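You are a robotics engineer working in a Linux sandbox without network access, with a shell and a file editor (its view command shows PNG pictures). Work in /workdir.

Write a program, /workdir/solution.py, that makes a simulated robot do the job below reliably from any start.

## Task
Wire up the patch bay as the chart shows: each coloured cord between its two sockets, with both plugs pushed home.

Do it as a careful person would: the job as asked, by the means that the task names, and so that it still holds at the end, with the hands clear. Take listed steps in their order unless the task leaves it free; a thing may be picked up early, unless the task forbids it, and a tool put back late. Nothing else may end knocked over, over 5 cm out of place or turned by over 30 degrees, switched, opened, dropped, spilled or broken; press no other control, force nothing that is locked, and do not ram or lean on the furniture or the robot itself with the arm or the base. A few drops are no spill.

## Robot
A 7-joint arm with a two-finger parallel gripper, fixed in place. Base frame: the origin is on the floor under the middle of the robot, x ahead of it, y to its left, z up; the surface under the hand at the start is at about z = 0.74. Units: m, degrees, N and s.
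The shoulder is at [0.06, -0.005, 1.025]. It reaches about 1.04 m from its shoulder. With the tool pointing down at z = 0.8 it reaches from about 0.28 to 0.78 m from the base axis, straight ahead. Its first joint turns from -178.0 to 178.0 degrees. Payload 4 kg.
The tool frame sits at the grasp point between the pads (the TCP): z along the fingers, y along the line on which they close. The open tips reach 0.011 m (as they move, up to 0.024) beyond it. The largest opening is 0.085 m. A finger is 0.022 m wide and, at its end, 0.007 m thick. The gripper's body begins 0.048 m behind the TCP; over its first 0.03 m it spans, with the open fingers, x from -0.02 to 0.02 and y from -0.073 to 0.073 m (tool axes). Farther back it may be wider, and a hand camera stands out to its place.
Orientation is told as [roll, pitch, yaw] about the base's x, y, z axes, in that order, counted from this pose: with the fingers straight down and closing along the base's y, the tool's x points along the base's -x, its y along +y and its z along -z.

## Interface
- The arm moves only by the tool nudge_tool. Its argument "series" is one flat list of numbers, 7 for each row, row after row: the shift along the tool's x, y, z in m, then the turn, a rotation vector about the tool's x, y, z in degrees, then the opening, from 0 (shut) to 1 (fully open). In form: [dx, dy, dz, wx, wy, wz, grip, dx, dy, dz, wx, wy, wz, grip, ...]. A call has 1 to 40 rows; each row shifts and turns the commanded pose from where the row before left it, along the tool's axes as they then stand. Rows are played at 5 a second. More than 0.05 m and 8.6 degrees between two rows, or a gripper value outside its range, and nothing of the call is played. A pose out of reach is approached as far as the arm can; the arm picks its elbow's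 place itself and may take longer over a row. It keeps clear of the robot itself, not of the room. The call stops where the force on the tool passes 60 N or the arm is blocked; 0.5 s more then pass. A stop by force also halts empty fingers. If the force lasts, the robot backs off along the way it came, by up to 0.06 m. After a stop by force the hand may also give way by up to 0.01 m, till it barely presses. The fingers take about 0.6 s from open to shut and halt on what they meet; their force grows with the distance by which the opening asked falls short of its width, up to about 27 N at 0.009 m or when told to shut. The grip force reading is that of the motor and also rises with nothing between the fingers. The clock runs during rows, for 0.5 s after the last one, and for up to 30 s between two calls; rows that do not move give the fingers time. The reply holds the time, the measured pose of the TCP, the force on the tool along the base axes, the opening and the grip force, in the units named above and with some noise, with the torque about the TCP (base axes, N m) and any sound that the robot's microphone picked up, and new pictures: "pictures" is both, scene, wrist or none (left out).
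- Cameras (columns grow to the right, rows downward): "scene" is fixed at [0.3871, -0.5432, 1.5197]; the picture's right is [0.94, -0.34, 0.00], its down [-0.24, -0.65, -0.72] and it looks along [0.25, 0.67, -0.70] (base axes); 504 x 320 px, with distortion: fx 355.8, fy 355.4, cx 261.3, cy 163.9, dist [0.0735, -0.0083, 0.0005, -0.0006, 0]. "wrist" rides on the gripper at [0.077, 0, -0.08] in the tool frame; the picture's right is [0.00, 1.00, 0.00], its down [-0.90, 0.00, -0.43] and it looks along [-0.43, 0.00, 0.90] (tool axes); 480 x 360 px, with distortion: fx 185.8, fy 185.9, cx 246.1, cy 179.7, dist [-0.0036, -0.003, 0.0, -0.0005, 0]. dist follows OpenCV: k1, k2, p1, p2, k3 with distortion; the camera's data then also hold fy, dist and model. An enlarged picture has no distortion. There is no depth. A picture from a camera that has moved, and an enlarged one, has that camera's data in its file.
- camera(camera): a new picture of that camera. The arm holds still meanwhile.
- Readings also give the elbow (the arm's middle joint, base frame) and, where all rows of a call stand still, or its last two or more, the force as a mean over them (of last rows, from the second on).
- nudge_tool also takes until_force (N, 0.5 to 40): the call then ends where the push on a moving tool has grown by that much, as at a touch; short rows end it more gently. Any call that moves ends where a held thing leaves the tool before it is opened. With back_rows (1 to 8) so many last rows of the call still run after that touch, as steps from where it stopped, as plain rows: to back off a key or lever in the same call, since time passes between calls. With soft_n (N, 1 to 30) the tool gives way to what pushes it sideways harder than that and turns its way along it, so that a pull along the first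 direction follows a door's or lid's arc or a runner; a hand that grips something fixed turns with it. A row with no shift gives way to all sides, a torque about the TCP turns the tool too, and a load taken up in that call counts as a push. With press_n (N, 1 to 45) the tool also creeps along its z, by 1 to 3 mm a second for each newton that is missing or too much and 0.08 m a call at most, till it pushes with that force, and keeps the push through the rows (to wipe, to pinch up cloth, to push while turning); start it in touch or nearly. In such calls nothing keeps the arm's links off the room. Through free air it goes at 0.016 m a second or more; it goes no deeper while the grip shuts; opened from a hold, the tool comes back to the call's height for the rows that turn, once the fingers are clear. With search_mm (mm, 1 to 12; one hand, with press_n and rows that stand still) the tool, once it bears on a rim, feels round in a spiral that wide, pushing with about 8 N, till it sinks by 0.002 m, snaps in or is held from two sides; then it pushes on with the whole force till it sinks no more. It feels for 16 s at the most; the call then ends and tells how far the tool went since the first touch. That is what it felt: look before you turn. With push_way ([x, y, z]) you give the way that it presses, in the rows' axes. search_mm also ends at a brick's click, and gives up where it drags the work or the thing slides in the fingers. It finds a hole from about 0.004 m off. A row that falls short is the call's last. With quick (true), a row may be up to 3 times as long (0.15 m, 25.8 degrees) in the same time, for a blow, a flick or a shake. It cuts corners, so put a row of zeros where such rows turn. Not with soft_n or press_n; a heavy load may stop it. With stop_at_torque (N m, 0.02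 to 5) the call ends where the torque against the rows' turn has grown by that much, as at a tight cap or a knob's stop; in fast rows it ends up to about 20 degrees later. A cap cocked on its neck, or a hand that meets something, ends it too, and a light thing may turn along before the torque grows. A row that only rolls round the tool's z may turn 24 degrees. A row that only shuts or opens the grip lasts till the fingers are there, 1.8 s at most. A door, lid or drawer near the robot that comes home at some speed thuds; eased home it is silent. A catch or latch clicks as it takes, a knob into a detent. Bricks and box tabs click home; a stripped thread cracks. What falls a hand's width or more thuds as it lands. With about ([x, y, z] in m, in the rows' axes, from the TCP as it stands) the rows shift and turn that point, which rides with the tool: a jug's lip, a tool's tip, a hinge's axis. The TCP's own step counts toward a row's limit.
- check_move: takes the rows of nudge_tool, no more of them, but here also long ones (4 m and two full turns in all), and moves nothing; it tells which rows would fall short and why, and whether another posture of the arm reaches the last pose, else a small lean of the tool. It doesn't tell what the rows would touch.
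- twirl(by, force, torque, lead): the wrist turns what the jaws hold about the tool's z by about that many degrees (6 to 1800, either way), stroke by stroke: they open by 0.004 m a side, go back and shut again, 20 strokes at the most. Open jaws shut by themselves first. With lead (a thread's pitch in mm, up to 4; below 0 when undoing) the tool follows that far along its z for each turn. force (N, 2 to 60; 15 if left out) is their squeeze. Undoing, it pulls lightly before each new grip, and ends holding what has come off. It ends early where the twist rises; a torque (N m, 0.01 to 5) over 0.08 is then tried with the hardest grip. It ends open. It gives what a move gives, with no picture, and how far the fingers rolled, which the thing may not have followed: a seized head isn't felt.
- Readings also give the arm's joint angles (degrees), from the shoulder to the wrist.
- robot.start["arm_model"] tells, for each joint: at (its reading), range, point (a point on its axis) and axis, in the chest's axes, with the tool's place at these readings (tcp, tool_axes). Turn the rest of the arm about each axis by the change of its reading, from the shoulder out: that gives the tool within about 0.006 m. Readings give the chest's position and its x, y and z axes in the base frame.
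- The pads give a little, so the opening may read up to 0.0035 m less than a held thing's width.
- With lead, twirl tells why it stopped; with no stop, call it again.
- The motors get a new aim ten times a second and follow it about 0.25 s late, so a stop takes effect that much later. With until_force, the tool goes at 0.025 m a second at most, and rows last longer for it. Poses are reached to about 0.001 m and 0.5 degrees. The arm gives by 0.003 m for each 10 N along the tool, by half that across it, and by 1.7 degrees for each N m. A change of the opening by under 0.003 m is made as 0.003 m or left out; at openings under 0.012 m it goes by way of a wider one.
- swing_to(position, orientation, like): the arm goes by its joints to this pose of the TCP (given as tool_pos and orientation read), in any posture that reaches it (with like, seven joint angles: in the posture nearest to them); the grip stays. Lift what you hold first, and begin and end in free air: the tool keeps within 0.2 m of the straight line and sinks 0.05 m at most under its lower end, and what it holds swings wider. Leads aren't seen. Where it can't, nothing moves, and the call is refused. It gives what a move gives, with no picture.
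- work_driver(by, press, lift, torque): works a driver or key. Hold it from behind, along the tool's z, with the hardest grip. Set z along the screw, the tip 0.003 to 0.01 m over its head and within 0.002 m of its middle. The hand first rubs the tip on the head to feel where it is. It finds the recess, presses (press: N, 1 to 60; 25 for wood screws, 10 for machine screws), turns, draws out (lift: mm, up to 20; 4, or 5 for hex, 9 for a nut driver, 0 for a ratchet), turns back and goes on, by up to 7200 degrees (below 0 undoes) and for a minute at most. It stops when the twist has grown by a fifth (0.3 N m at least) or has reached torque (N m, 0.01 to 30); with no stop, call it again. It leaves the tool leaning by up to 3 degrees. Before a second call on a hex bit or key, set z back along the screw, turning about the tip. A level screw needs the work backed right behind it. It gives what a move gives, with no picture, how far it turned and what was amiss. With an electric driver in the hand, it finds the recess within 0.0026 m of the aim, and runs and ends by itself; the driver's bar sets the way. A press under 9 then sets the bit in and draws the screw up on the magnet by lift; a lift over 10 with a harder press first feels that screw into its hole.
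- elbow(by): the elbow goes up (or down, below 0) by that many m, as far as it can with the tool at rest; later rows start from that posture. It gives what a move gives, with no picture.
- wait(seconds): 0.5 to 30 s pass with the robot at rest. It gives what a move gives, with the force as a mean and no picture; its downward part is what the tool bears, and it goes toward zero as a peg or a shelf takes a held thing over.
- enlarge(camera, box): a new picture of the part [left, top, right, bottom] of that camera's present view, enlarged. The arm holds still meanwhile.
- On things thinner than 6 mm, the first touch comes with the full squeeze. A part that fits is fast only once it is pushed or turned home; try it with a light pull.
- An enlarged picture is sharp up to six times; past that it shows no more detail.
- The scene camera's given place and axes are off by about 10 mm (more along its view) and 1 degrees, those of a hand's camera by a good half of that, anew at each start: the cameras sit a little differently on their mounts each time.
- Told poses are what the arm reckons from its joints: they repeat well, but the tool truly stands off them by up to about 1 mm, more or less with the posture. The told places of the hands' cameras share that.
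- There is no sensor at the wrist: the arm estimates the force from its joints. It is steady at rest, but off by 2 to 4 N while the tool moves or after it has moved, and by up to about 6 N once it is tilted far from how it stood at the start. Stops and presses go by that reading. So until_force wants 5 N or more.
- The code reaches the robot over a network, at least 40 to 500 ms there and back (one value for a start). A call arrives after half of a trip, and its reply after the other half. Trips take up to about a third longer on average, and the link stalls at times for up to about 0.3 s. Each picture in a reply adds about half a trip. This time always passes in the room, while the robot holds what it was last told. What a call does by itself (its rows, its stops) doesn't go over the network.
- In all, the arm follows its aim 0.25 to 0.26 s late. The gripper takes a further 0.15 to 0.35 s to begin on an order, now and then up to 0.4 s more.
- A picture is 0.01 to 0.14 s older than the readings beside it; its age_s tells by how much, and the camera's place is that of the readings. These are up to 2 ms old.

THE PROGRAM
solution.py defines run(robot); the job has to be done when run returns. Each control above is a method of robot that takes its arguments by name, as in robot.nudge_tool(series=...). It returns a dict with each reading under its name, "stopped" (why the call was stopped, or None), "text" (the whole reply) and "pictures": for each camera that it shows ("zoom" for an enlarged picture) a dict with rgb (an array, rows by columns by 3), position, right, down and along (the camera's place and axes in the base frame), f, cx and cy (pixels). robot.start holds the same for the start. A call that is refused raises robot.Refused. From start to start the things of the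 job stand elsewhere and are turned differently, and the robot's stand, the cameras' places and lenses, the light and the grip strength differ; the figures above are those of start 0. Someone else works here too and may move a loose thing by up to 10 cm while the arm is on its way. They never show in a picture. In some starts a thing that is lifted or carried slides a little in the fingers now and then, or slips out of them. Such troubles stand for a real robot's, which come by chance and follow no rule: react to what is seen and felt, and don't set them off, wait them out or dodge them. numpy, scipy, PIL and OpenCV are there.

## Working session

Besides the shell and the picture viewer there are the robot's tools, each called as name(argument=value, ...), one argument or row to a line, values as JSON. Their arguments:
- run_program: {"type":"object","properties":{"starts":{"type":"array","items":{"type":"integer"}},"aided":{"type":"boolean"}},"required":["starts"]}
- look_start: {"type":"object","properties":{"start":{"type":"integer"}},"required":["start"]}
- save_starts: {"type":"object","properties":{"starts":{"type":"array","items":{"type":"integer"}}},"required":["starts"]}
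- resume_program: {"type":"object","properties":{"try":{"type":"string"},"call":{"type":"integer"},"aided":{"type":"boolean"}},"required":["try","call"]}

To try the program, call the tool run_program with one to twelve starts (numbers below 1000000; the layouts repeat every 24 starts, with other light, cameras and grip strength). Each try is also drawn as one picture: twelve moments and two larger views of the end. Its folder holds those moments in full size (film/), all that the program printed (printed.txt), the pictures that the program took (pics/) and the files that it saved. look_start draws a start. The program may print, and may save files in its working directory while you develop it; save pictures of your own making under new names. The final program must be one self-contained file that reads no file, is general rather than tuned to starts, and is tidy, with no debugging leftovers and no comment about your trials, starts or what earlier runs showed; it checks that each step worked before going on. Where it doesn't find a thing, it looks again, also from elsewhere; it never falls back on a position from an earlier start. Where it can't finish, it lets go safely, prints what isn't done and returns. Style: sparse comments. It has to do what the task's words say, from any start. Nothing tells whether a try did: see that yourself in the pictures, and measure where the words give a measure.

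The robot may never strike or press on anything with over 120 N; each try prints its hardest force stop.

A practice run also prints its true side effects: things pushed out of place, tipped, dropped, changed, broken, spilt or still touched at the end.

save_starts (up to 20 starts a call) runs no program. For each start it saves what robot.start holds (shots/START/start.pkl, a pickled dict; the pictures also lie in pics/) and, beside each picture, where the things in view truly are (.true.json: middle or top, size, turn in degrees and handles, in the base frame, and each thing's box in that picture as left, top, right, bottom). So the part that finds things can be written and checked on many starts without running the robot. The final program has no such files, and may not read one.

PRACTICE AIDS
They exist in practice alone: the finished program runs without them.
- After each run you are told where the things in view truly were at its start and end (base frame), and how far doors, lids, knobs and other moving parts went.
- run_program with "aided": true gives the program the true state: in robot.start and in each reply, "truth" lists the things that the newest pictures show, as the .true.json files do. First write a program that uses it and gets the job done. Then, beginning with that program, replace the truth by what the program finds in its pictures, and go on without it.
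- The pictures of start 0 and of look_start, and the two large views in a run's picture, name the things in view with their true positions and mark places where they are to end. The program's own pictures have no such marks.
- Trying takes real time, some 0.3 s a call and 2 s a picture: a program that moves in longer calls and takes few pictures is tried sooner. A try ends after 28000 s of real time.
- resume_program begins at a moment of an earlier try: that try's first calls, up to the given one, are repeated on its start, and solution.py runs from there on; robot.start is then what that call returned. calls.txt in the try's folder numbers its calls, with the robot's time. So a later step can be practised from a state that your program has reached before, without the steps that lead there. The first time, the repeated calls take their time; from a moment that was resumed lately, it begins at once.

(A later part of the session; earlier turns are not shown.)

```bash
cd /workdir; ls -R runs/003_start0 | head -70; head -30 runs/003_start0/printed.txt; cat runs/003_start0/calls.txt; cat runs/003_start0/pics/*zoom*.json
```

```text
runs/003_start0:
calls.txt
film
film.png
out.pkl
pics
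printed.txt
solution.py

runs/003_start0/film:
00_0s.png
01_2s.png
02_2s.png
03_4s.png
04_7s.png
05_7s.png
06_8s.png
07_8s.png
08_11s.png
09_13s.png
10_13s.png
11_14s.png

runs/003_start0/pics:
000_scene.json
000_scene.png
000_wrist.json
000_wrist.png
001_zoom.json
001_zoom.png
002_zoom.json
002_zoom.png
003_scene.json
003_scene.png
003_wrist.json
003_wrist.png
004_zoom.json
004_zoom.png
005_scene.json
005_scene.png
005_wrist.json
005_wrist.png
006_zoom.json
006_zoom.png
007_scene.json
007_scene.png
007_wrist.json
007_wrist.png
008_scene.json
008_scene.png
008_wrist.json
008_wrist.png
009_zoom.json
009_zoom.png
010_scene.json
010_scene.png
010_wrist.json
010_wrist.png
011_scene.json
011_scene.png
011_wrist.json
011_wrist.png
012_zoom.json
012_zoom.png
1.89 times; it has an f, cx and cy of its own
clock: 2.4
tool_pos: [0.6002, 0.231, 0.9491]
orientation: [-0.1, 0.3, 0.0]
wrist_force: [-0.4, 0.0, 0.3]
moment: [-0.16, -0.12, 0.15]
gripper_width: 0.0853
finger_force: 0.1
joint angles: [10.2, 45.6, -28.6, 60.8, 20.4, 78.4, 144.5]
elbow: [0.355, 0.047, 1.321]
joints allow a turn about the tool's z of: [360.0, -40.0]
chest position: [0.0001, 0.0, 1.0248]
chest axes: [[1.0, 0.0, 0.0], [0.0, 1.0, 0.0], [0.0, 0.0, 1.0]]
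1.98 times; it has an f, cx and cy of its own
clock: 4.0
tool_pos: [0.6003, 0.2295, 0.8802]
orientation: [0.0, -0.2, 0.0]
wrist_force: [-1.3, 0.0, -0.6]
moment: [-0.08, -0.15, 0.13]
gripper_width: 0.0853
finger_force: 0.0
joint angles: [9.6, 48.7, -27.8, 68.3, 22.2, 67.9, 142.5]
elbow: [0.371, 0.046, 1.3051]
joints allow a turn about the tool's z of: [360.0, -50.0]
chest position: [0.0001, 0.0, 1.0248]
chest axes: [[1.0, 0.0, 0.0], [0.0, 1.0, 0.0], [0.0, 0.0, 1.0]]
clock: 6.6
tool_pos: [0.5995, -0.0002, 0.8812]
orientation: [0.1, -0.2, 0.0]
wrist_force: [-0.2, 1.9, -1.1]
1 0.1 s enlarge
2 0.4 s enlarge
3 2.4 s nudge_tool
4 2.8 s enlarge
5 4.0 s nudge_tool
6 4.5 s enlarge
7 6.6 s nudge_tool
8 8.0 s nudge_tool
9 8.3 s enlarge
10 10.9 s nudge_tool
11 13.3 s nudge_tool
12 13.7 s enlarge
{"position": [0.3871, -0.5432, 1.5197], "right": [0.9389, -0.3443, 0.0], "down": [-0.2394, -0.6528, -0.7188], "along": [0.2475, 0.6748, -0.6953], "f": 670.9, "cx": 68.7, "cy": 231.9, "age_s": 0.09}{"position": [0.3871, -0.5432, 1.5197], "right": [0.9389, -0.3443, 0.0], "down": [-0.2394, -0.6528, -0.7188], "along": [0.2475, 0.6748, -0.6953], "f": 1136.1, "cx": 319.5, "cy": 171.9, "age_s": 0.112}{"position": [0.5236, 0.2308, 1.0288], "right": [0.0008, 1.0, -0.0007], "down": [0.9033, -0.0004, 0.4289], "along": [0.4289, -0.001, -0.9033], "f": 368.1, "cx": 251.7, "cy": 278.3, "age_s": 0.021}{"position": [0.5234, 0.2296, 0.9596], "right": [0.0003, 1.0, 0.0014], "down": [0.9015, -0.0009, 0.4327], "along": [0.4327, 0.0011, -0.9015], "f": 368.1, "cx": 251.7, "cy": 278.3, "age_s": 0.03}{"position": [0.4833, 0.0002, 0.8989], "right": [-0.0009, 1.0, 0.0011], "down": [0.9026, 0.0003, 0.4305], "along": [0.4305, 0.0014, -0.9026], "f": 492.6, "cx": 229.3, "cy": 211.6, "age_s": 0.026}{"position": [0.5142, 0.2301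, 0.9722], "right": [-0.0055, 1.0, 0.0014], "down": [0.0833, -0.0009, 0.9965], "along": [0.9965, 0.0056, -0.0833], "f": 368.1, "cx": 251.7, "cy": 278.3, "age_s": 0.034}
```

```bash
cd /workdir; cat > mont.py <<'EOF'
import sys,cv2,numpy as np,os
def mont(files,out,cols=3,w=640,h=480):
    ims=[]
    for f in files:
        im=cv2.imread(f) if isinstance(f,str) else f
        s=min(w/im.shape[1],h/im.shape[0])
        im=cv2.resize(im,None,fx=s,fy=s,interpolation=cv2.INTER_CUBIC if s>1 else cv2.INTER_AREA)
        c=np.zeros((h,w,3),np.uint8); c[:im.shape[0],:im.shape[1]]=im[:h,:w]
        if isinstance(f,str): cv2.putText(c,os.path.basename(f)[:-4],(5,18),0,0.55,(0,255,255),1)
        ims.append(c)
    while len(ims)%cols: ims.append(np.zeros((h,w,3),np.uint8))
    cv2.imwrite(out,np.vstack([np.hstack(ims[i:i+cols]) for i in range(0,len(ims),cols)]))
if __name__=='__main__':
    mont(sys.argv[5:],sys.argv[1],int(sys.argv[2]),int(sys.argv[3]),int(sys.argv[4]))
EOF
P=runs/003_start0/pics; python3 mont.py v/a.png 3 640 480 $P/001_zoom.png $P/002_zoom.png $P/003_wrist.png $P/004_zoom.png $P/005_wrist.png $P/006_zoom.png;  python3 mont.py v/b.png 3 640 480 $P/007_wrist.png $P/008_wrist.png $P/009_zoom.png $P/010_wrist.png $P/011_wrist.png $P/012_zoom.png
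```

```text
(no output)
```

View /workdir/v/a.png

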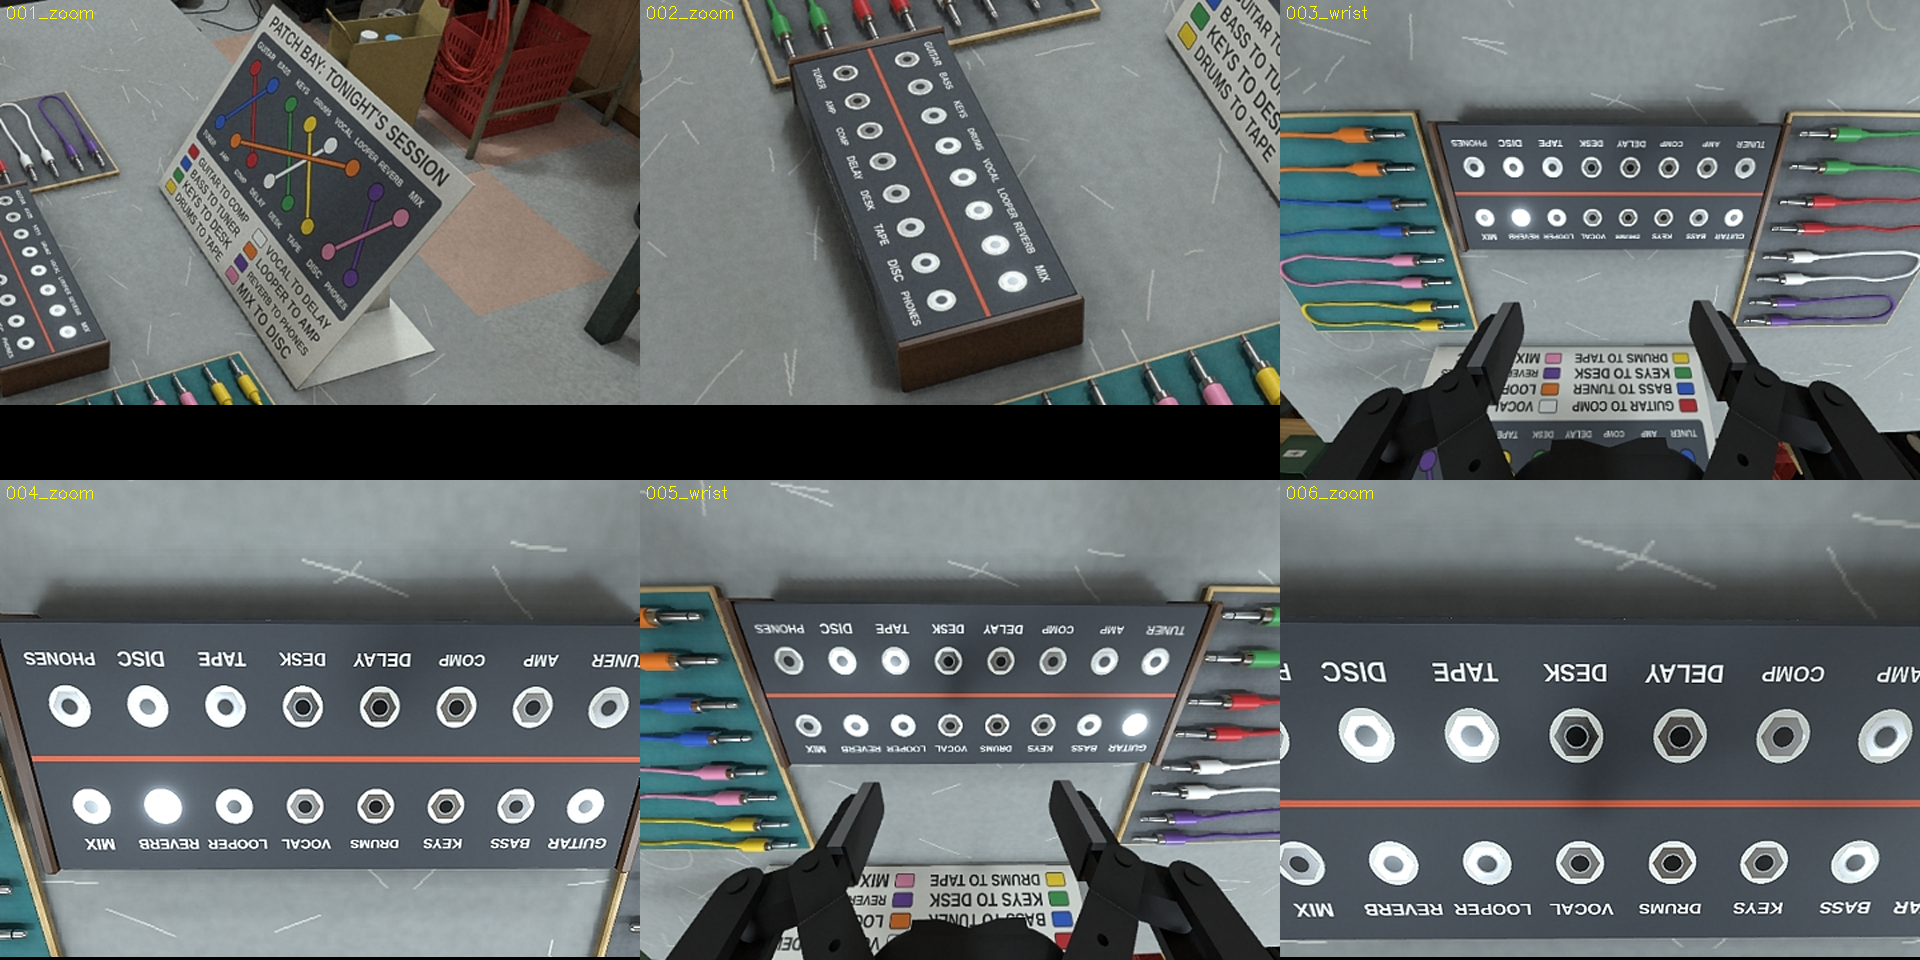

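View /workdir/v/b.png

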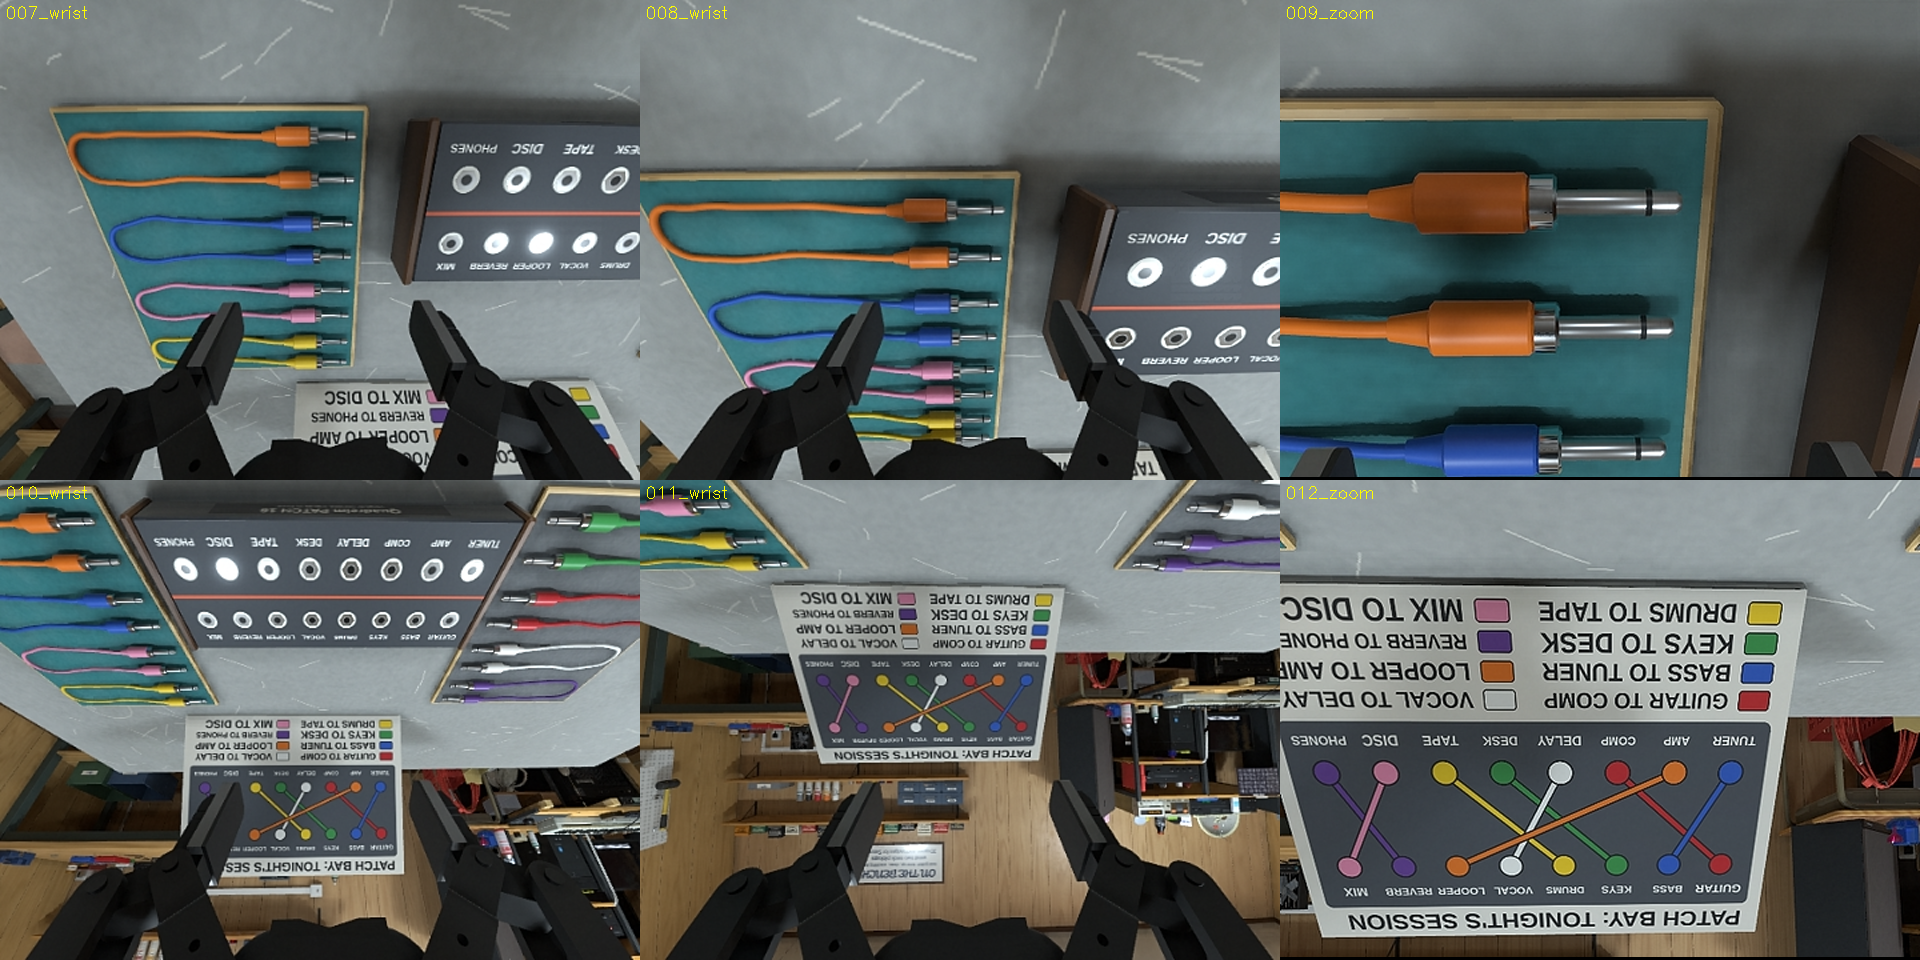

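```bash
cd /workdir; cat > tri.py <<'EOF'
import json,numpy as np,cv2
from scipy.optimize import least_squares
P='runs/003_start0/pics/'
def cam(n):
    c=json.load(open(P+n+'.json')); return c
def ray(c,u,v):
    d=np.array(c['along'])+np.array(c['right'])*(u-c['cx'])/c['f']+np.array(c['down'])*(v-c['cy'])/c['f']
    return np.array(c['position']),d/np.linalg.norm(d)
def tri(rs):
    A=sum(np.eye(3)-np.outer(d,d) for p,d in rs); b=sum((np.eye(3)-np.outer(d,d))@p for p,d in rs)
    return np.linalg.solve(A,b)
s=0.75
a=cam('003_wrist');b=cam('005_wrist');c=cam('010_wrist');d=cam('007_wrist')
def T(pa,pb,pc):
    return tri([ray(a,(pa[0]-1280)*s,pa[1]*s),ray(b,(pb[0]-640)*s,(pb[1]-480)*s),ray(c,pc[0]*s,(pc[1]-480)*s)]).round(4)
print('phones',T((1473,168),(789,661),(185,569)))
print('tuner',T((1745,168),(1155,661),(472,570)))
print('mix',T((1485,217),(808,726),(206,620)))
print('guitar',T((1733,217),(1134,724),(449,621)))
print('corner near right',T((1438,125),(735,603),(141,519)))
print('corner near left',T((1782,125),(1209,603),(518,521)))
print('corner far right',T((1466,249),(790,764),(190,645)))
w=cam('000_wrist')
def onz(c,u,v,z):
    p,d=ray(c,u,v); return (p+d*(z-p[2])/d[2]).round(4)
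print('table edge',onz(w,240,42,0.745),onz(w,10,44,0.745))
z=cam('009_zoom')
print(cv2.imread(P+'009_zoom.png').shape)
for n,u in [('rear',1368),('barrel0',1412),('barrel1',1528),('collar1',1556),('ring',1648),('tip',1682)]:
    print(n,onz(z,(u-1280)*s,203*s,0.756))
print(onz(z,(1470-1280)*s,173*s,0.756),onz(z,(1470-1280)*s,234*s,0.756))
print('mat',onz(d,51*s,105*s,0.751),onz(d,367*s,105*s,0.751),onz(d,353*s,368*s,0.751))
e=cam('011_wrist')
print('chart',tri([ray(c,186*s,(715-480)*s),ray(e,(772-640)*s,(584-480)*s)]),tri([ray(c,404*s,(873-480)*s),ray(e,(1042-640)*s,(761-480)*s)]))
EOF
python3 tri.py; python3 mont.py v/a.png 3 640 420 runs/003_start0/film/{00,03,06,08,10,11}*
```

```text
phones [0.5634 0.1003 0.7834]
tuner [0.5622 0.3593 0.7904]
mix [0.6128 0.1022 0.7877]
guitar [0.6087 0.3554 0.7962]
corner near right [0.5256 0.0824 0.7879]
corner near left [0.5259 0.3794 0.7925]
corner far right [0.6631 0.0571 0.7657]
table edge [0.2375 0.169  0.745 ] [ 0.2396 -0.1846  0.745 ]
(358, 480, 3)
rear [ 0.5315 -0.0492  0.756 ]
barrel0 [ 0.5315 -0.0392  0.756 ]
barrel1 [ 0.5315 -0.0128  0.756 ]
collar1 [ 0.5315 -0.0064  0.756 ]
ring [0.5315 0.0146 0.756 ]
tip [0.5315 0.0224 0.756 ]
[ 0.5245 -0.0254  0.756 ] [ 0.539  -0.0265  0.756 ]
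mat [ 0.5124 -0.205   0.751 ] [0.5126 0.029  0.751 ] [0.8011 0.031  0.751 ]
chart [ 0.84428963 -0.04405804  0.75276186] [0.92601823 0.35293345 1.00715371]
```

View /workdir/v/a.png

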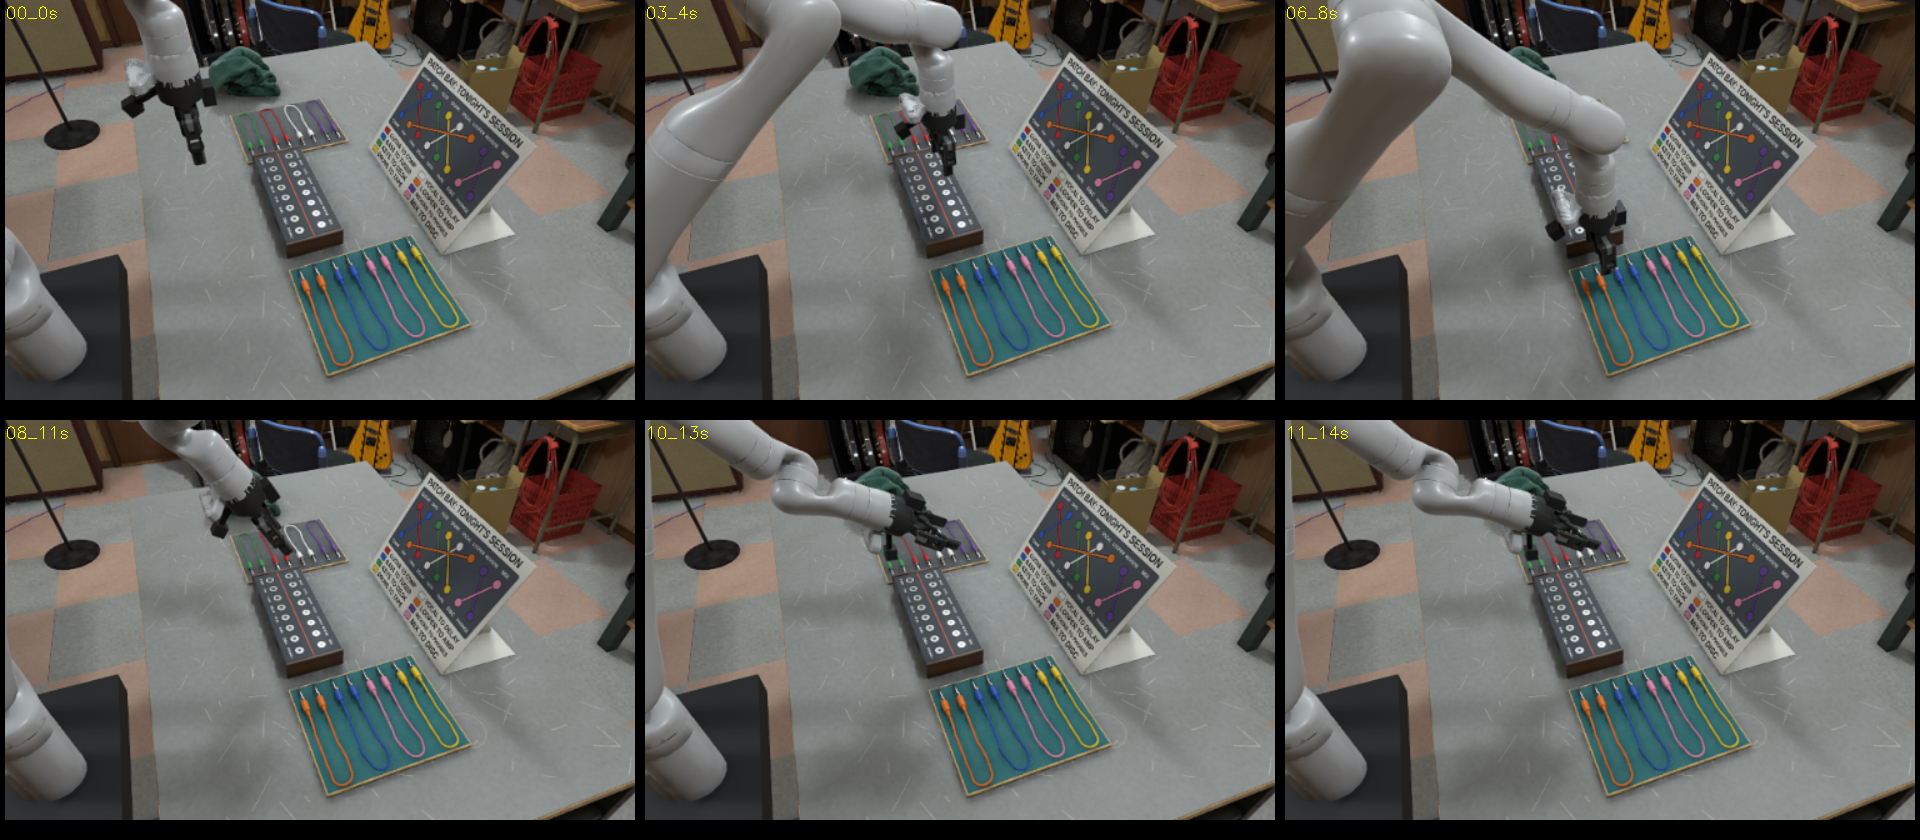

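```bash
cd /workdir; mkdir -p src; cat > src/x_base.py <<'EOF'
import pickle, time
import cv2
import numpy as np
from scipy.optimize import least_squares
from scipy.spatial.transform import Rotation as Rot

DOWN = np.diag([-1.0, 1.0, -1.0])
UP = np.array([0.0, 0.0, 1.0])

def unit(v):
    v = np.asarray(v, float)
    return v / max(np.linalg.norm(v), 1e-12)
def rot(axis, deg):
    return Rot.from_rotvec(unit(axis) * np.radians(deg)).as_matrix()
def from_rpy(o):
    return Rot.from_euler('xyz', o, degrees=True).as_matrix() @ DOWN
def frame(z, x):
    z = unit(z); x = unit(x - z * (z @ x))
    return np.column_stack([x, np.cross(z, x), z])
def short(r):
    return 't=%.1f p=%s o=%s F=%s w=%.4f f=%.1f q=%s stop=%s'%(r['clock'],r['tool_pos'],r['orientation'],r['wrist_force'],r['gripper_width'],r['finger_force'],np.round(r['joint angles']).astype(int).tolist(),r['stopped'])
class X:
    def __init__(s, robot):
        s.robot=robot; s.r=robot.start; s.grip=1.0; s.log=[]
    @property
    def p(s): return np.array(s.r['tool_pos'])
    @property
    def R(s): return from_rpy(s.r['orientation'])
    def go(s,p,R=None,grip=None,step=0.04,turn=7,pictures='none',hold=0,**kw):
        p=np.array(p,float); R=s.R if R is None else R
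        if grip is not None: s.grip=grip
        p0=s.p; Ra=s.R
        rv=Rot.from_matrix(Ra.T@R).as_rotvec()
        n=int(max(1,np.ceil(np.linalg.norm(p-p0)/step),np.ceil(np.degrees(np.linalg.norm(rv))/turn)))
        n=min(n,40-hold)
        rows=[];Rc=Ra
        for i in range(n):
            rows+=list(Rc.T@(p-p0)/n)+list(np.degrees(rv/n))+[s.grip]
            Rc=Rc@Rot.from_rotvec(rv/n).as_matrix()
        rows+=[0,0,0,0,0,0,s.grip]*hold
        return s.rows(rows,pictures,**kw)
    def rows(s,rows,pictures='none',**kw):
        t=time.time()
        s.r=r=s.robot.nudge_tool(series=[float(x) for x in rows],pictures=pictures,**kw)
        print(len(s.log)+1,short(r),'real %.1f'%(time.time()-t))
        extra=[l for l in r['text'].split('\n') if l.split(':')[0] not in r and not l.startswith('joints allow')]
        if extra: print('   ',extra)
        s.log.append(r)
        return r
    def zoom(s,cam,box):
        t=time.time()
        r=s.robot.enlarge(camera=cam,box=[int(b) for b in box]); r['pose']=(s.p,s.R); s.log.append(r)
        print(len(s.log),'zoom real %.1f'%(time.time()-t))
        return r
    def zoom_at(s,cam,P,half):
        c=s.robot.start['pictures']['scene'] if 'scene' in s.robot.start.get('pictures',{}) else None
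        d=np.array(P)-c['position']; z=d@c['along']
        u=c['cx']+c['f']*(d@c['right'])/z; v=c['cy']+c['f']*(d@c['down'])/z
        h=half*c['f']/z
        return s.zoom('scene',[max(0,u-h*1.55),max(0,v-h),min(504,u+h*1.55),min(320,v+h)])
    def save(s):
        pickle.dump(s.log,open('log.pkl','wb'))
EOF
cat src/x_base.py > solution.py; cat >> solution.py <<'EOF'
def run(robot):
    x=X(robot)
    B=np.array([0.585,0.23,0.79])
    for yaw,pitch,roll,d in [(0,0,0,0.13),(0,25,0,0.10),(0,-25,0,0.10),(50,0,0,0.14),(-50,0,0,0.14),(90,10,0,0.17),(0,0,20,0.13),(0,0,-20,0.13)]:
        R=from_rpy([roll,pitch,yaw])
        cam=np.array([0.077,0,-0.08]); al=unit([-0.2,0,0.9])
        p=B-R@(cam+al*(d+0.08))
        x.go(p,R,pictures='wrist')
    x.go([0.45,0.0,0.85],from_rpy([0,0,0]),pictures='both')
    x.zoom_at('scene',x.p+[0,0,0.07],0.13)
    for i in range(2): x.rows([0,0,0,0,0,0,1])
    for i in range(4): x.rows([0.0005,0,0,0,0,0,1])
    x.go([0.45,0.0,0.85],from_rpy([0,0,-20]),grip=0.17,pictures='both',hold=3)
    x.zoom_at('scene',x.p+[0,0,0.07],0.13)
    x.zoom_at('scene',x.p+[0,0,0.0],0.05)
    x.go([0.45,0.0,0.85],from_rpy([0,0,70]),grip=0.3,pictures='both',hold=3)
    x.zoom_at('scene',x.p+[0,0,0.07],0.13)
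    x.zoom_at('scene',x.p+[0,0,0.0],0.05)
    x.go([0.42,0.0,0.80],from_rpy([0,0,70]),grip=0.0,pictures='both',hold=3)
    x.go([0.42,0.0,0.745],until_force=6,step=0.005,pictures='both')
    x.zoom_at('scene',x.p+[0,0,0.0],0.05)
    x.go([0.42,0.0,0.80],grip=0.3,hold=3)
    x.go([0.42,0.0,0.745],until_force=6,step=0.005,pictures='both')
    x.go([0.42,0.0,0.90])
    x.save()
EOF
```

```text
(no output)
```

run_program(
  starts=[0],
)

```text
start 0: the program ran to its end; ended at 50 s after 28 calls; force stops 0; side effects: none; picture: runs/004_start0/film.png
truly, at the start (base frame, m): orange patch cord middle [0.539, -0.129, 0.752]; orange jack plug middle [0.522, -0.011, 0.756], turned -179.0 degrees; orange jack plug middle [0.556, -0.011, 0.756], turned -180.0 degrees; green patch cord middle [0.539, 0.589, 0.752]; green jack plug middle [0.522, 0.471, 0.756], turned 0.0 degrees; green jack plug middle [0.556, 0.471, 0.756], turned -1.0 degrees; red patch cord middle [0.613, 0.589, 0.752]; red jack plug middle [0.596, 0.471, 0.756], turned -1.0 degrees; red jack plug middle [0.63, 0.471, 0.756], turned -180.0 degrees; white patch cord middle [0.687, 0.589, 0.752]; white jack plug middle [0.67, 0.471, 0.756], turned 0.0 degrees; white jack plug middle [0.704, 0.471, 0.756], turned -1.0 degrees; purple patch cord middle [0.761, 0.589, 0.752]; purple jack plug middle [0.744, 0.471, 0.756], turned -1.0 degrees; purple jack plug middle [0.778, 0.471, 0.756], turned -180.0 degrees; blue patch cord middle [0.613, -0.129, 0.752]
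truly, at the end (base frame, m): orange patch cord middle [0.539, -0.129, 0.752]; orange jack plug middle [0.522, -0.011, 0.756], turned -179.0 degrees; orange jack plug middle [0.556, -0.011, 0.756], turned -180.0 degrees; green patch cord middle [0.539, 0.589, 0.752]; green jack plug middle [0.522, 0.471, 0.756], turned 0.0 degrees; green jack plug middle [0.556, 0.471, 0.756], turned -1.0 degrees; red patch cord middle [0.613, 0.589, 0.752]; red jack plug middle [0.596, 0.471, 0.756], turned -1.0 degrees; red jack plug middle [0.63, 0.471, 0.756], turned -180.0 degrees; white patch cord middle [0.687, 0.589, 0.752]; white jack plug middle [0.67, 0.471, 0.756], turned 0.0 degrees; white jack plug middle [0.704, 0.471, 0.756], turned -1.0 degrees; purple patch cord middle [0.761, 0.589, 0.752]; purple jack plug middle [0.744, 0.471, 0.756], turned -1.0 degrees; purple jack plug middle [0.778, 0.471, 0.756], turned -180.0 degrees; blue patch cord middle [0.613, -0.129, 0.752]
0.1 q=[19, 71, -70, 37, 75, 110, 129] stop=None real 2.0
9 t=25.0 p=[0.45, -0.0006, 0.8505] o=[0.2, -0.3, 0.1] F=[0.2, -1.5, -0.7] w=0.0853 f=0.0 q=[-46, 64, -88, 112, 66, 78, 117] stop=None real 2.5
10 zoom real 0.7
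11 t=26.4 p=[0.4506, 0.0, 0.8504] o=[0.0, -0.1, 0.1] F=[0.2, -0.8, -0.7] w=0.0853 f=0.0 q=[-46, 63, -87, 112, 66, 78, 117] stop=None real 0.7
12 t=27.3 p=[0.4506, 0.0001, 0.8504] o=[0.0, -0.1, 0.1] F=[0.4, -0.7, -0.6] w=0.0853 f=0.0 q=[-46, 63, -87, 112, 66, 78, 117] stop=None real 0.6
13 t=28.3 p=[0.4506, 0.0001, 0.8504] o=[0.0, -0.1, 0.1] F=[0.2, -0.8, -0.7] w=0.0853 f=0.1 q=[-46, 63, -87, 112, 66, 78, 117] stop=None real 0.6
14 t=29.2 p=[0.4496, -0.0004, 0.8504] o=[0.0, -0.1, 0.1] F=[0.5, -1.1, -0.8] w=0.0853 f=0.1 q=[-46, 63, -87, 112, 66, 78, 117] stop=None real 0.6
15 t=30.1 p=[0.4499, -0.0002, 0.8503] o=[0.0, -0.1, 0.1] F=[0.5, -1.1, -0.8] w=0.0853 f=0.1 q=[-46, 63, -87, 112, 66, 78, 117] stop=None real 0.6
16 t=31.1 p=[0.4486, 0.0001, 0.8501] o=[0.0, -0.1, 0.1] F=[0.9, -1.9, -1.0] w=0.0853 f=0.2 q=[-46, 63, -87, 112, 66, 78, 117] stop=None real 0.8
17 t=33.0 p=[0.4503, -0.0007, 0.8495] o=[-0.1, -0.1, -20.0] F=[-0.4, -1.0, -1.3] w=0.0149 f=0.1 q=[-46, 61, -84, 112, 64, 75, 99] stop=None real 1.9
18 zoom real 0.6
19 zoom real 0.5
20 t=38.0 p=[0.4503, 0.0005, 0.8494] o=[0.0, -0.1, 69.9] F=[-2.5, -2.4, -0.4] w=0.0257 f=0.0 q=[-40, 89, -114, 112, 80, 112, 175] stop=None real 3.4
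21 zoom real 0.6
22 zoom real 0.5
23 t=40.5 p=[0.4197, -0.0005, 0.8007] o=[0.0, -0.1, 69.8] F=[-0.2, -2.1, -1.0] w=0.0000 f=22.1 q=[-44, 89, -104, 120, 82, 102, 172] stop=None real 2.0
24 t=43.4 p=[0.4197, -0.0002, 0.7638] o=[0.0, -0.1, 69.8] F=[-0.3, 0.4, 1.2] w=0.0000 f=22.1 q=[-45, 90, -97, 121, 86, 96, 173] stop=stopped in row 10: the force on the tool changed by as much as was asked; the commanded pose now lies on the row's line, as far along as the tool got real 3.0
25 zoom real 0.7
26 t=45.4 p=[0.4202, 0.0004, 0.7997] o=[0.0, -0.1, 69.8] F=[-0.4, -2.5, -1.2] w=0.0260 f=0.1 q=[-44, 86, -101, 120, 81, 97, 173] stop=None real 1.3
27 t=48.0 p=[0.4202, 0.0001, 0.7637] o=[0.0, -0.1, 69.8] F=[-2.4, -0.4, 0.9] w=0.0260 f=0.1 q=[-45, 90, -97, 121, 86, 96, 173] stop=stopped in row 9: the force on the tool changed by as much as was asked; the commanded pose now lies on the row's line, as far along as the tool got real 2.4
28 t=49.8 p=[0.4195, 0.0003, 0.9003] o=[-0.1, -0.1, 69.8] F=[-1.8, -2.0, -2.0] w=0.0260 f=0.0 q=[-44, 76, -112, 114, 68, 104, 175] stop=None real 1.4
```

```bash
ls /workdir/runs
```

```text
003_start0
004_start0
```

```bash
cd /workdir; P=runs/004_start0/pics; head -9 runs/004_start0/printed.txt; python3 mont.py v/a.png 4 480 360 $P/00[1-8]_wrist.png; python3 mont.py v/b.png 3 640 410 $P/*_zoom.png
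```

```text
1 t=2.0 p=[0.6165, 0.23, 0.9148] o=[0.0, 0.2, 0.0] F=[-1.4, 0.0, 0.6] w=0.0853 f=0.1 q=[10, 49, -28, 60, 21, 75, 145] stop=None real 1.6
2 t=3.7 p=[0.6463, 0.2299, 0.8781] o=[0.0, 17.3, 0.0] F=[-0.9, 0.0, -0.3] w=0.0853 f=0.1 q=[17, 75, -26, 10, 19, 112, 157] stop=None real 1.3
3 t=6.4 p=[0.5787, 0.2297, 0.8922] o=[-0.1, -24.9, 0.0] F=[-0.7, 0.6, -0.3] w=0.0853 f=0.0 q=[21, 32, -14, 100, 41, 33, 116] stop=None real 2.1
4 t=9.1 p=[0.6042, 0.2523, 0.9237] o=[0.2, 0.1, 50.1] F=[0.0, -0.2, -0.7] w=0.0853 f=0.0 q=[0, 61, -70, 60, 56, 89, 175] stop=None real 2.0
5 t=12.9 p=[0.6035, 0.2078, 0.9261] o=[0.0, -0.2, -49.9] F=[0.7, -1.6, -0.9] w=0.0853 f=0.0 q=[-2, 52, -54, 65, 41, 80, 84] stop=None real 2.5
6 t=17.6 p=[0.589, 0.2627, 0.9422] o=[-2.4, 7.9, 56.1] F=[-0.8, 0.2, 0.1] w=0.0853 f=0.0 q=[8, 75, -103, 51, 88, 117, 175] stop=None real 3.7
7 t=20.2 p=[0.6161, 0.1883, 0.9075] o=[19.8, -0.1, -0.2] F=[0.7, -0.7, 0.6] w=0.0853 f=0.0 q=[-22, 78, -101, 73, 70, 87, 125] stop=None real 2.4
8 t=22.3 p=[0.6167, 0.2725, 0.9071] o=[-19.8, 0.2, 0.1] F=[-0.3, 0.8, -0.4] w=0.0853 f=0.1 q=[19, 71, -70, 37, 75, 110, 129] stop=None real 2.0
9 t=25.0 p=[0.45, -0.0006, 0.8505] o=[0.2, -0.3, 0.1] F=[0.2, -1.5, -0.7] w=0.0853 f=0.0 q=[-46, 64, -88, 112, 66, 78, 117] stop=None real 2.5
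```

View /workdir/v/a.png

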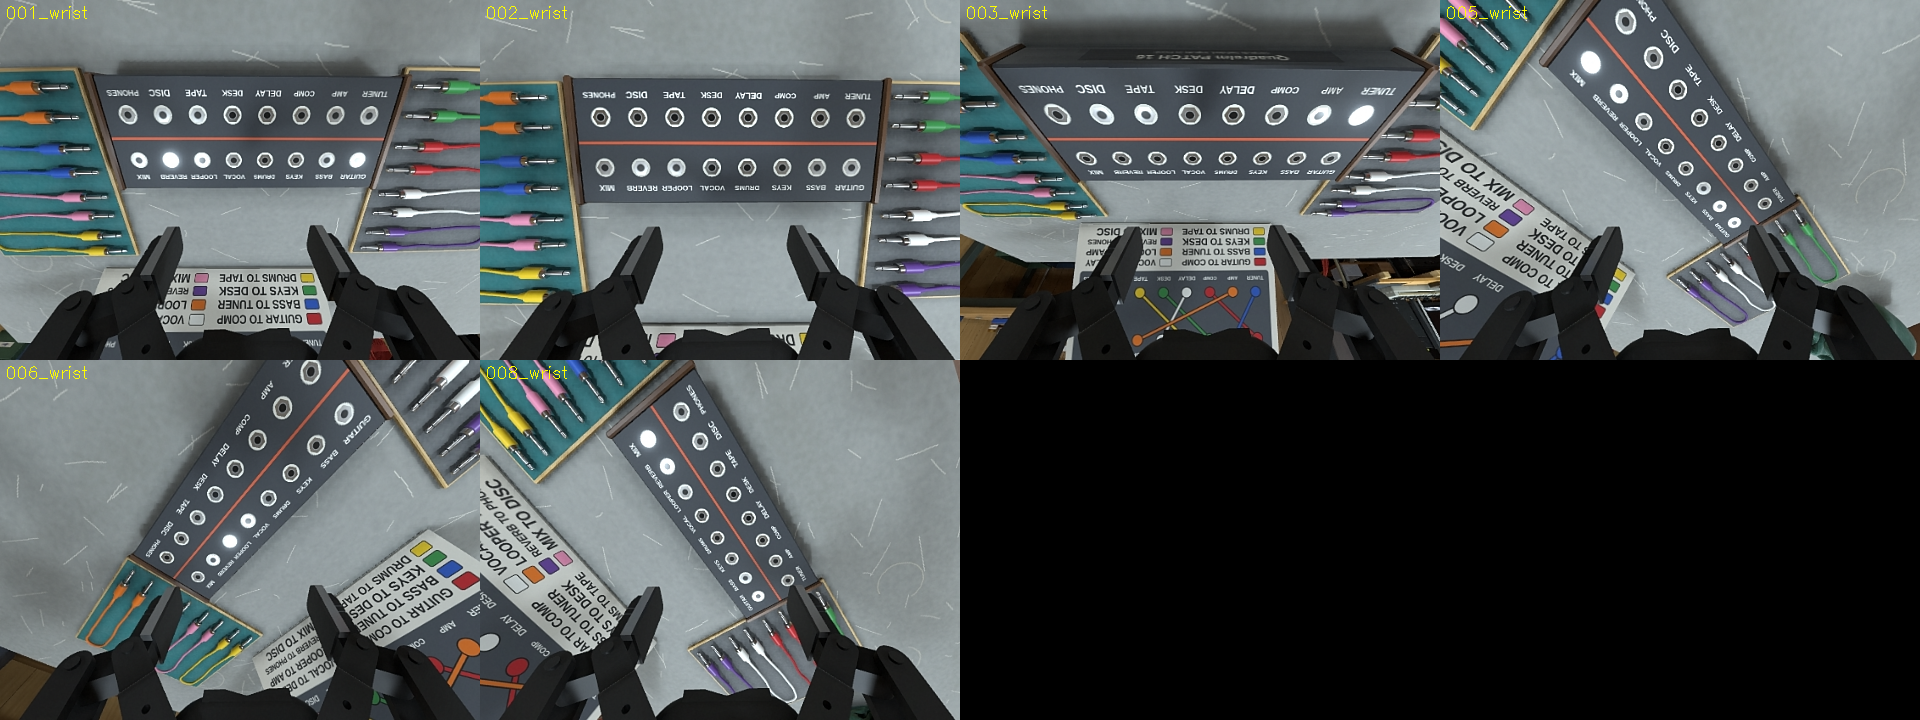

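View /workdir/v/b.png

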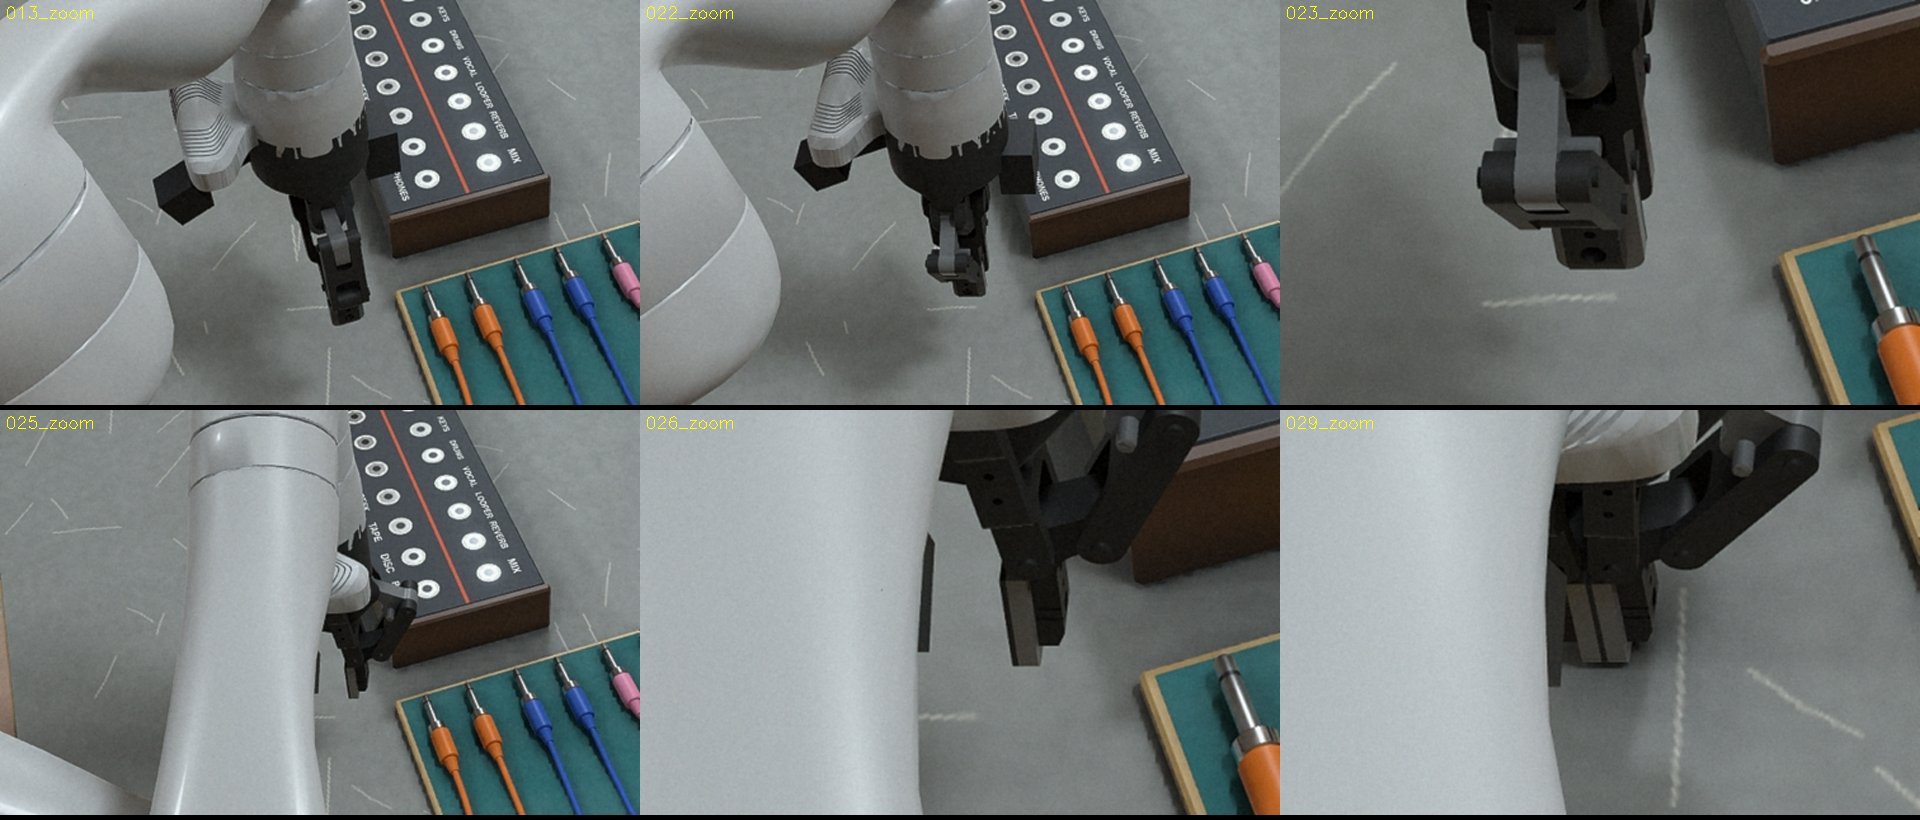

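```bash
cd /workdir; cat > ba0.py <<'EOF'
import pickle,sys
sys.path.insert(0,'src')
from x_base import *
log=pickle.load(open('runs/004_start0/log.pkl','rb'))[:8]
def cam(r,he):
    c=r['pictures']['wrist']
    M=np.column_stack([c['right'],c['down'],c['along']])
    U,_,Vt=np.linalg.svd(M);M=U@Vt
    return c['position']+M@he[:3], M@Rot.from_rotvec(he[3:]).as_matrix(), c
def proj(r,he,P):
    o,M,c=cam(r,he); q=(P-o)@M
    K=np.array([[c['f'],0,c['cx']],[0,c['fy'],c['cy']],[0,0,1]])
    return cv2.projectPoints(q,np.zeros(3),np.zeros(3),K,np.array(c['dist'],float))[0][:,0]
def blobs(rgb):
    g=cv2.resize(rgb.min(2),None,fx=4,fy=4,interpolation=cv2.INTER_CUBIC)
    m=(g>135).astype(np.uint8)
    cs,_=cv2.findContours(m,cv2.RETR_LIST,cv2.CHAIN_APPROX_NONE)
    out=[]
    for c in cs:
        if len(c)<60: continue
        (u,v),(a,b),an=cv2.fitEllipse(c)
        A=cv2.contourArea(c)
        if abs(A/(np.pi*a*b/4)-1)<0.05 and a>35 and b<140 and a/b>0.4 and cv2.contourArea(c,True)<0: out.append([(u+.5)/4-.5,(v+.5)/4-.5,a/4,b/4])
    return np.array(out)
def grid(b):
    P=np.array([[(r-.5)*b[7],(3.5-i)*b[6],0] for r in range(2) for i in range(8)])
    return P@Rot.from_rotvec(b[3:6]).as_matrix().T+b[:3]
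x=np.r_[np.zeros(6),0.585,0.23,0.79,0,0,0,0.036,0.05]
B=[blobs(r['pictures']['wrist']['rgb']) for r in log]
print([len(b) for b in B])
for thr in (12,6,2,1):
    ms=[]
    for r,b in zip(log,B):
        uv=proj(r,x[:6],grid(x[6:])); d=np.linalg.norm(uv[:,None]-b[None,:,:2],axis=2)
        k=np.where(d.min(1)<thr)[0]; ms.append((k,b[d.argmin(1)[k],:2]))
    f=lambda x:np.concatenate([(proj(r,x[:6],grid(x[6:]))[k]-o).ravel() for r,(k,o) in zip(log,ms)])
    s=least_squares(f,x,loss='soft_l1',f_scale=0.3,x_scale=0.001); x=s.x
    print([len(k) for k,o in ms],np.sqrt(np.mean(s.fun**2)),x[:3].round(4),np.degrees(x[3:6]).round(2),x[6:9].round(4),np.degrees(x[9:12]).round(2),x[12:].round(5))
for r,(k,o) in zip(log,ms):
    e=proj(r,x[:6],grid(x[6:]))[k]-o; print(e.mean(0).round(2),e.std(0).round(2))
print(grid(x[6:]).round(4))
EOF
python3 ba0.py
```

```text
[16, 16, 16, 17, 16, 17, 16, 16]
[16, 16, 16, 14, 16, 16, 16, 16] 0.21655535539728923 [-0.0002 -0.0072 -0.0087] [0.19 0.78 0.42] [0.5776 0.2362 0.7849] [-0.02 -0.01 -0.37] [0.03784 0.05175]
[16, 16, 16, 16, 16, 16, 16, 16] 0.2170612235529769 [-0.0003 -0.0072 -0.0086] [0.2  0.79 0.41] [0.5776 0.2362 0.7849] [-0.01 -0.04 -0.37] [0.03783 0.05173]
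[16, 16, 16, 16, 16, 16, 16, 16] 0.2170612235529769 [-0.0003 -0.0072 -0.0086] [0.2  0.79 0.41] [0.5776 0.2362 0.7849] [-0.01 -0.04 -0.37] [0.03783 0.05173]
[16, 16, 16, 16, 16, 16, 15, 16] 0.2065480595566371 [-0.0002 -0.0072 -0.0086] [0.19 0.78 0.4 ] [0.5776 0.2362 0.785 ] [-0.01 -0.07 -0.36] [0.03782 0.05171]
[-0.46  0.26] [0.06 0.05]
[0.04 0.14] [0.04 0.04]
[ 0.11 -0.21] [0.07 0.04]
[-0.04  0.02] [0.14 0.16]
[ 0.02 -0.01] [0.06 0.11]
[0.12 0.03] [0.04 0.06]
[ 0.31 -0.22] [0.08 0.07]
[-0.23 -0.01] [0.1  0.09]
[[0.5526 0.3687 0.7849]
 [0.5524 0.3309 0.7849]
 [0.5521 0.2931 0.7849]
 [0.5519 0.2553 0.7849]
 [0.5516 0.2175 0.7849]
 [0.5514 0.1796 0.7849]
 [0.5512 0.1418 0.7849]
 [0.5509 0.104  0.7849]
 [0.6043 0.3684 0.785 ]
 [0.6041 0.3306 0.785 ]
 [0.6038 0.2928 0.785 ]
 [0.6036 0.2549 0.785 ]
 [0.6034 0.2171 0.785 ]
 [0.6031 0.1793 0.785 ]
 [0.6029 0.1415 0.785 ]
 [0.6026 0.1037 0.785 ]]
```

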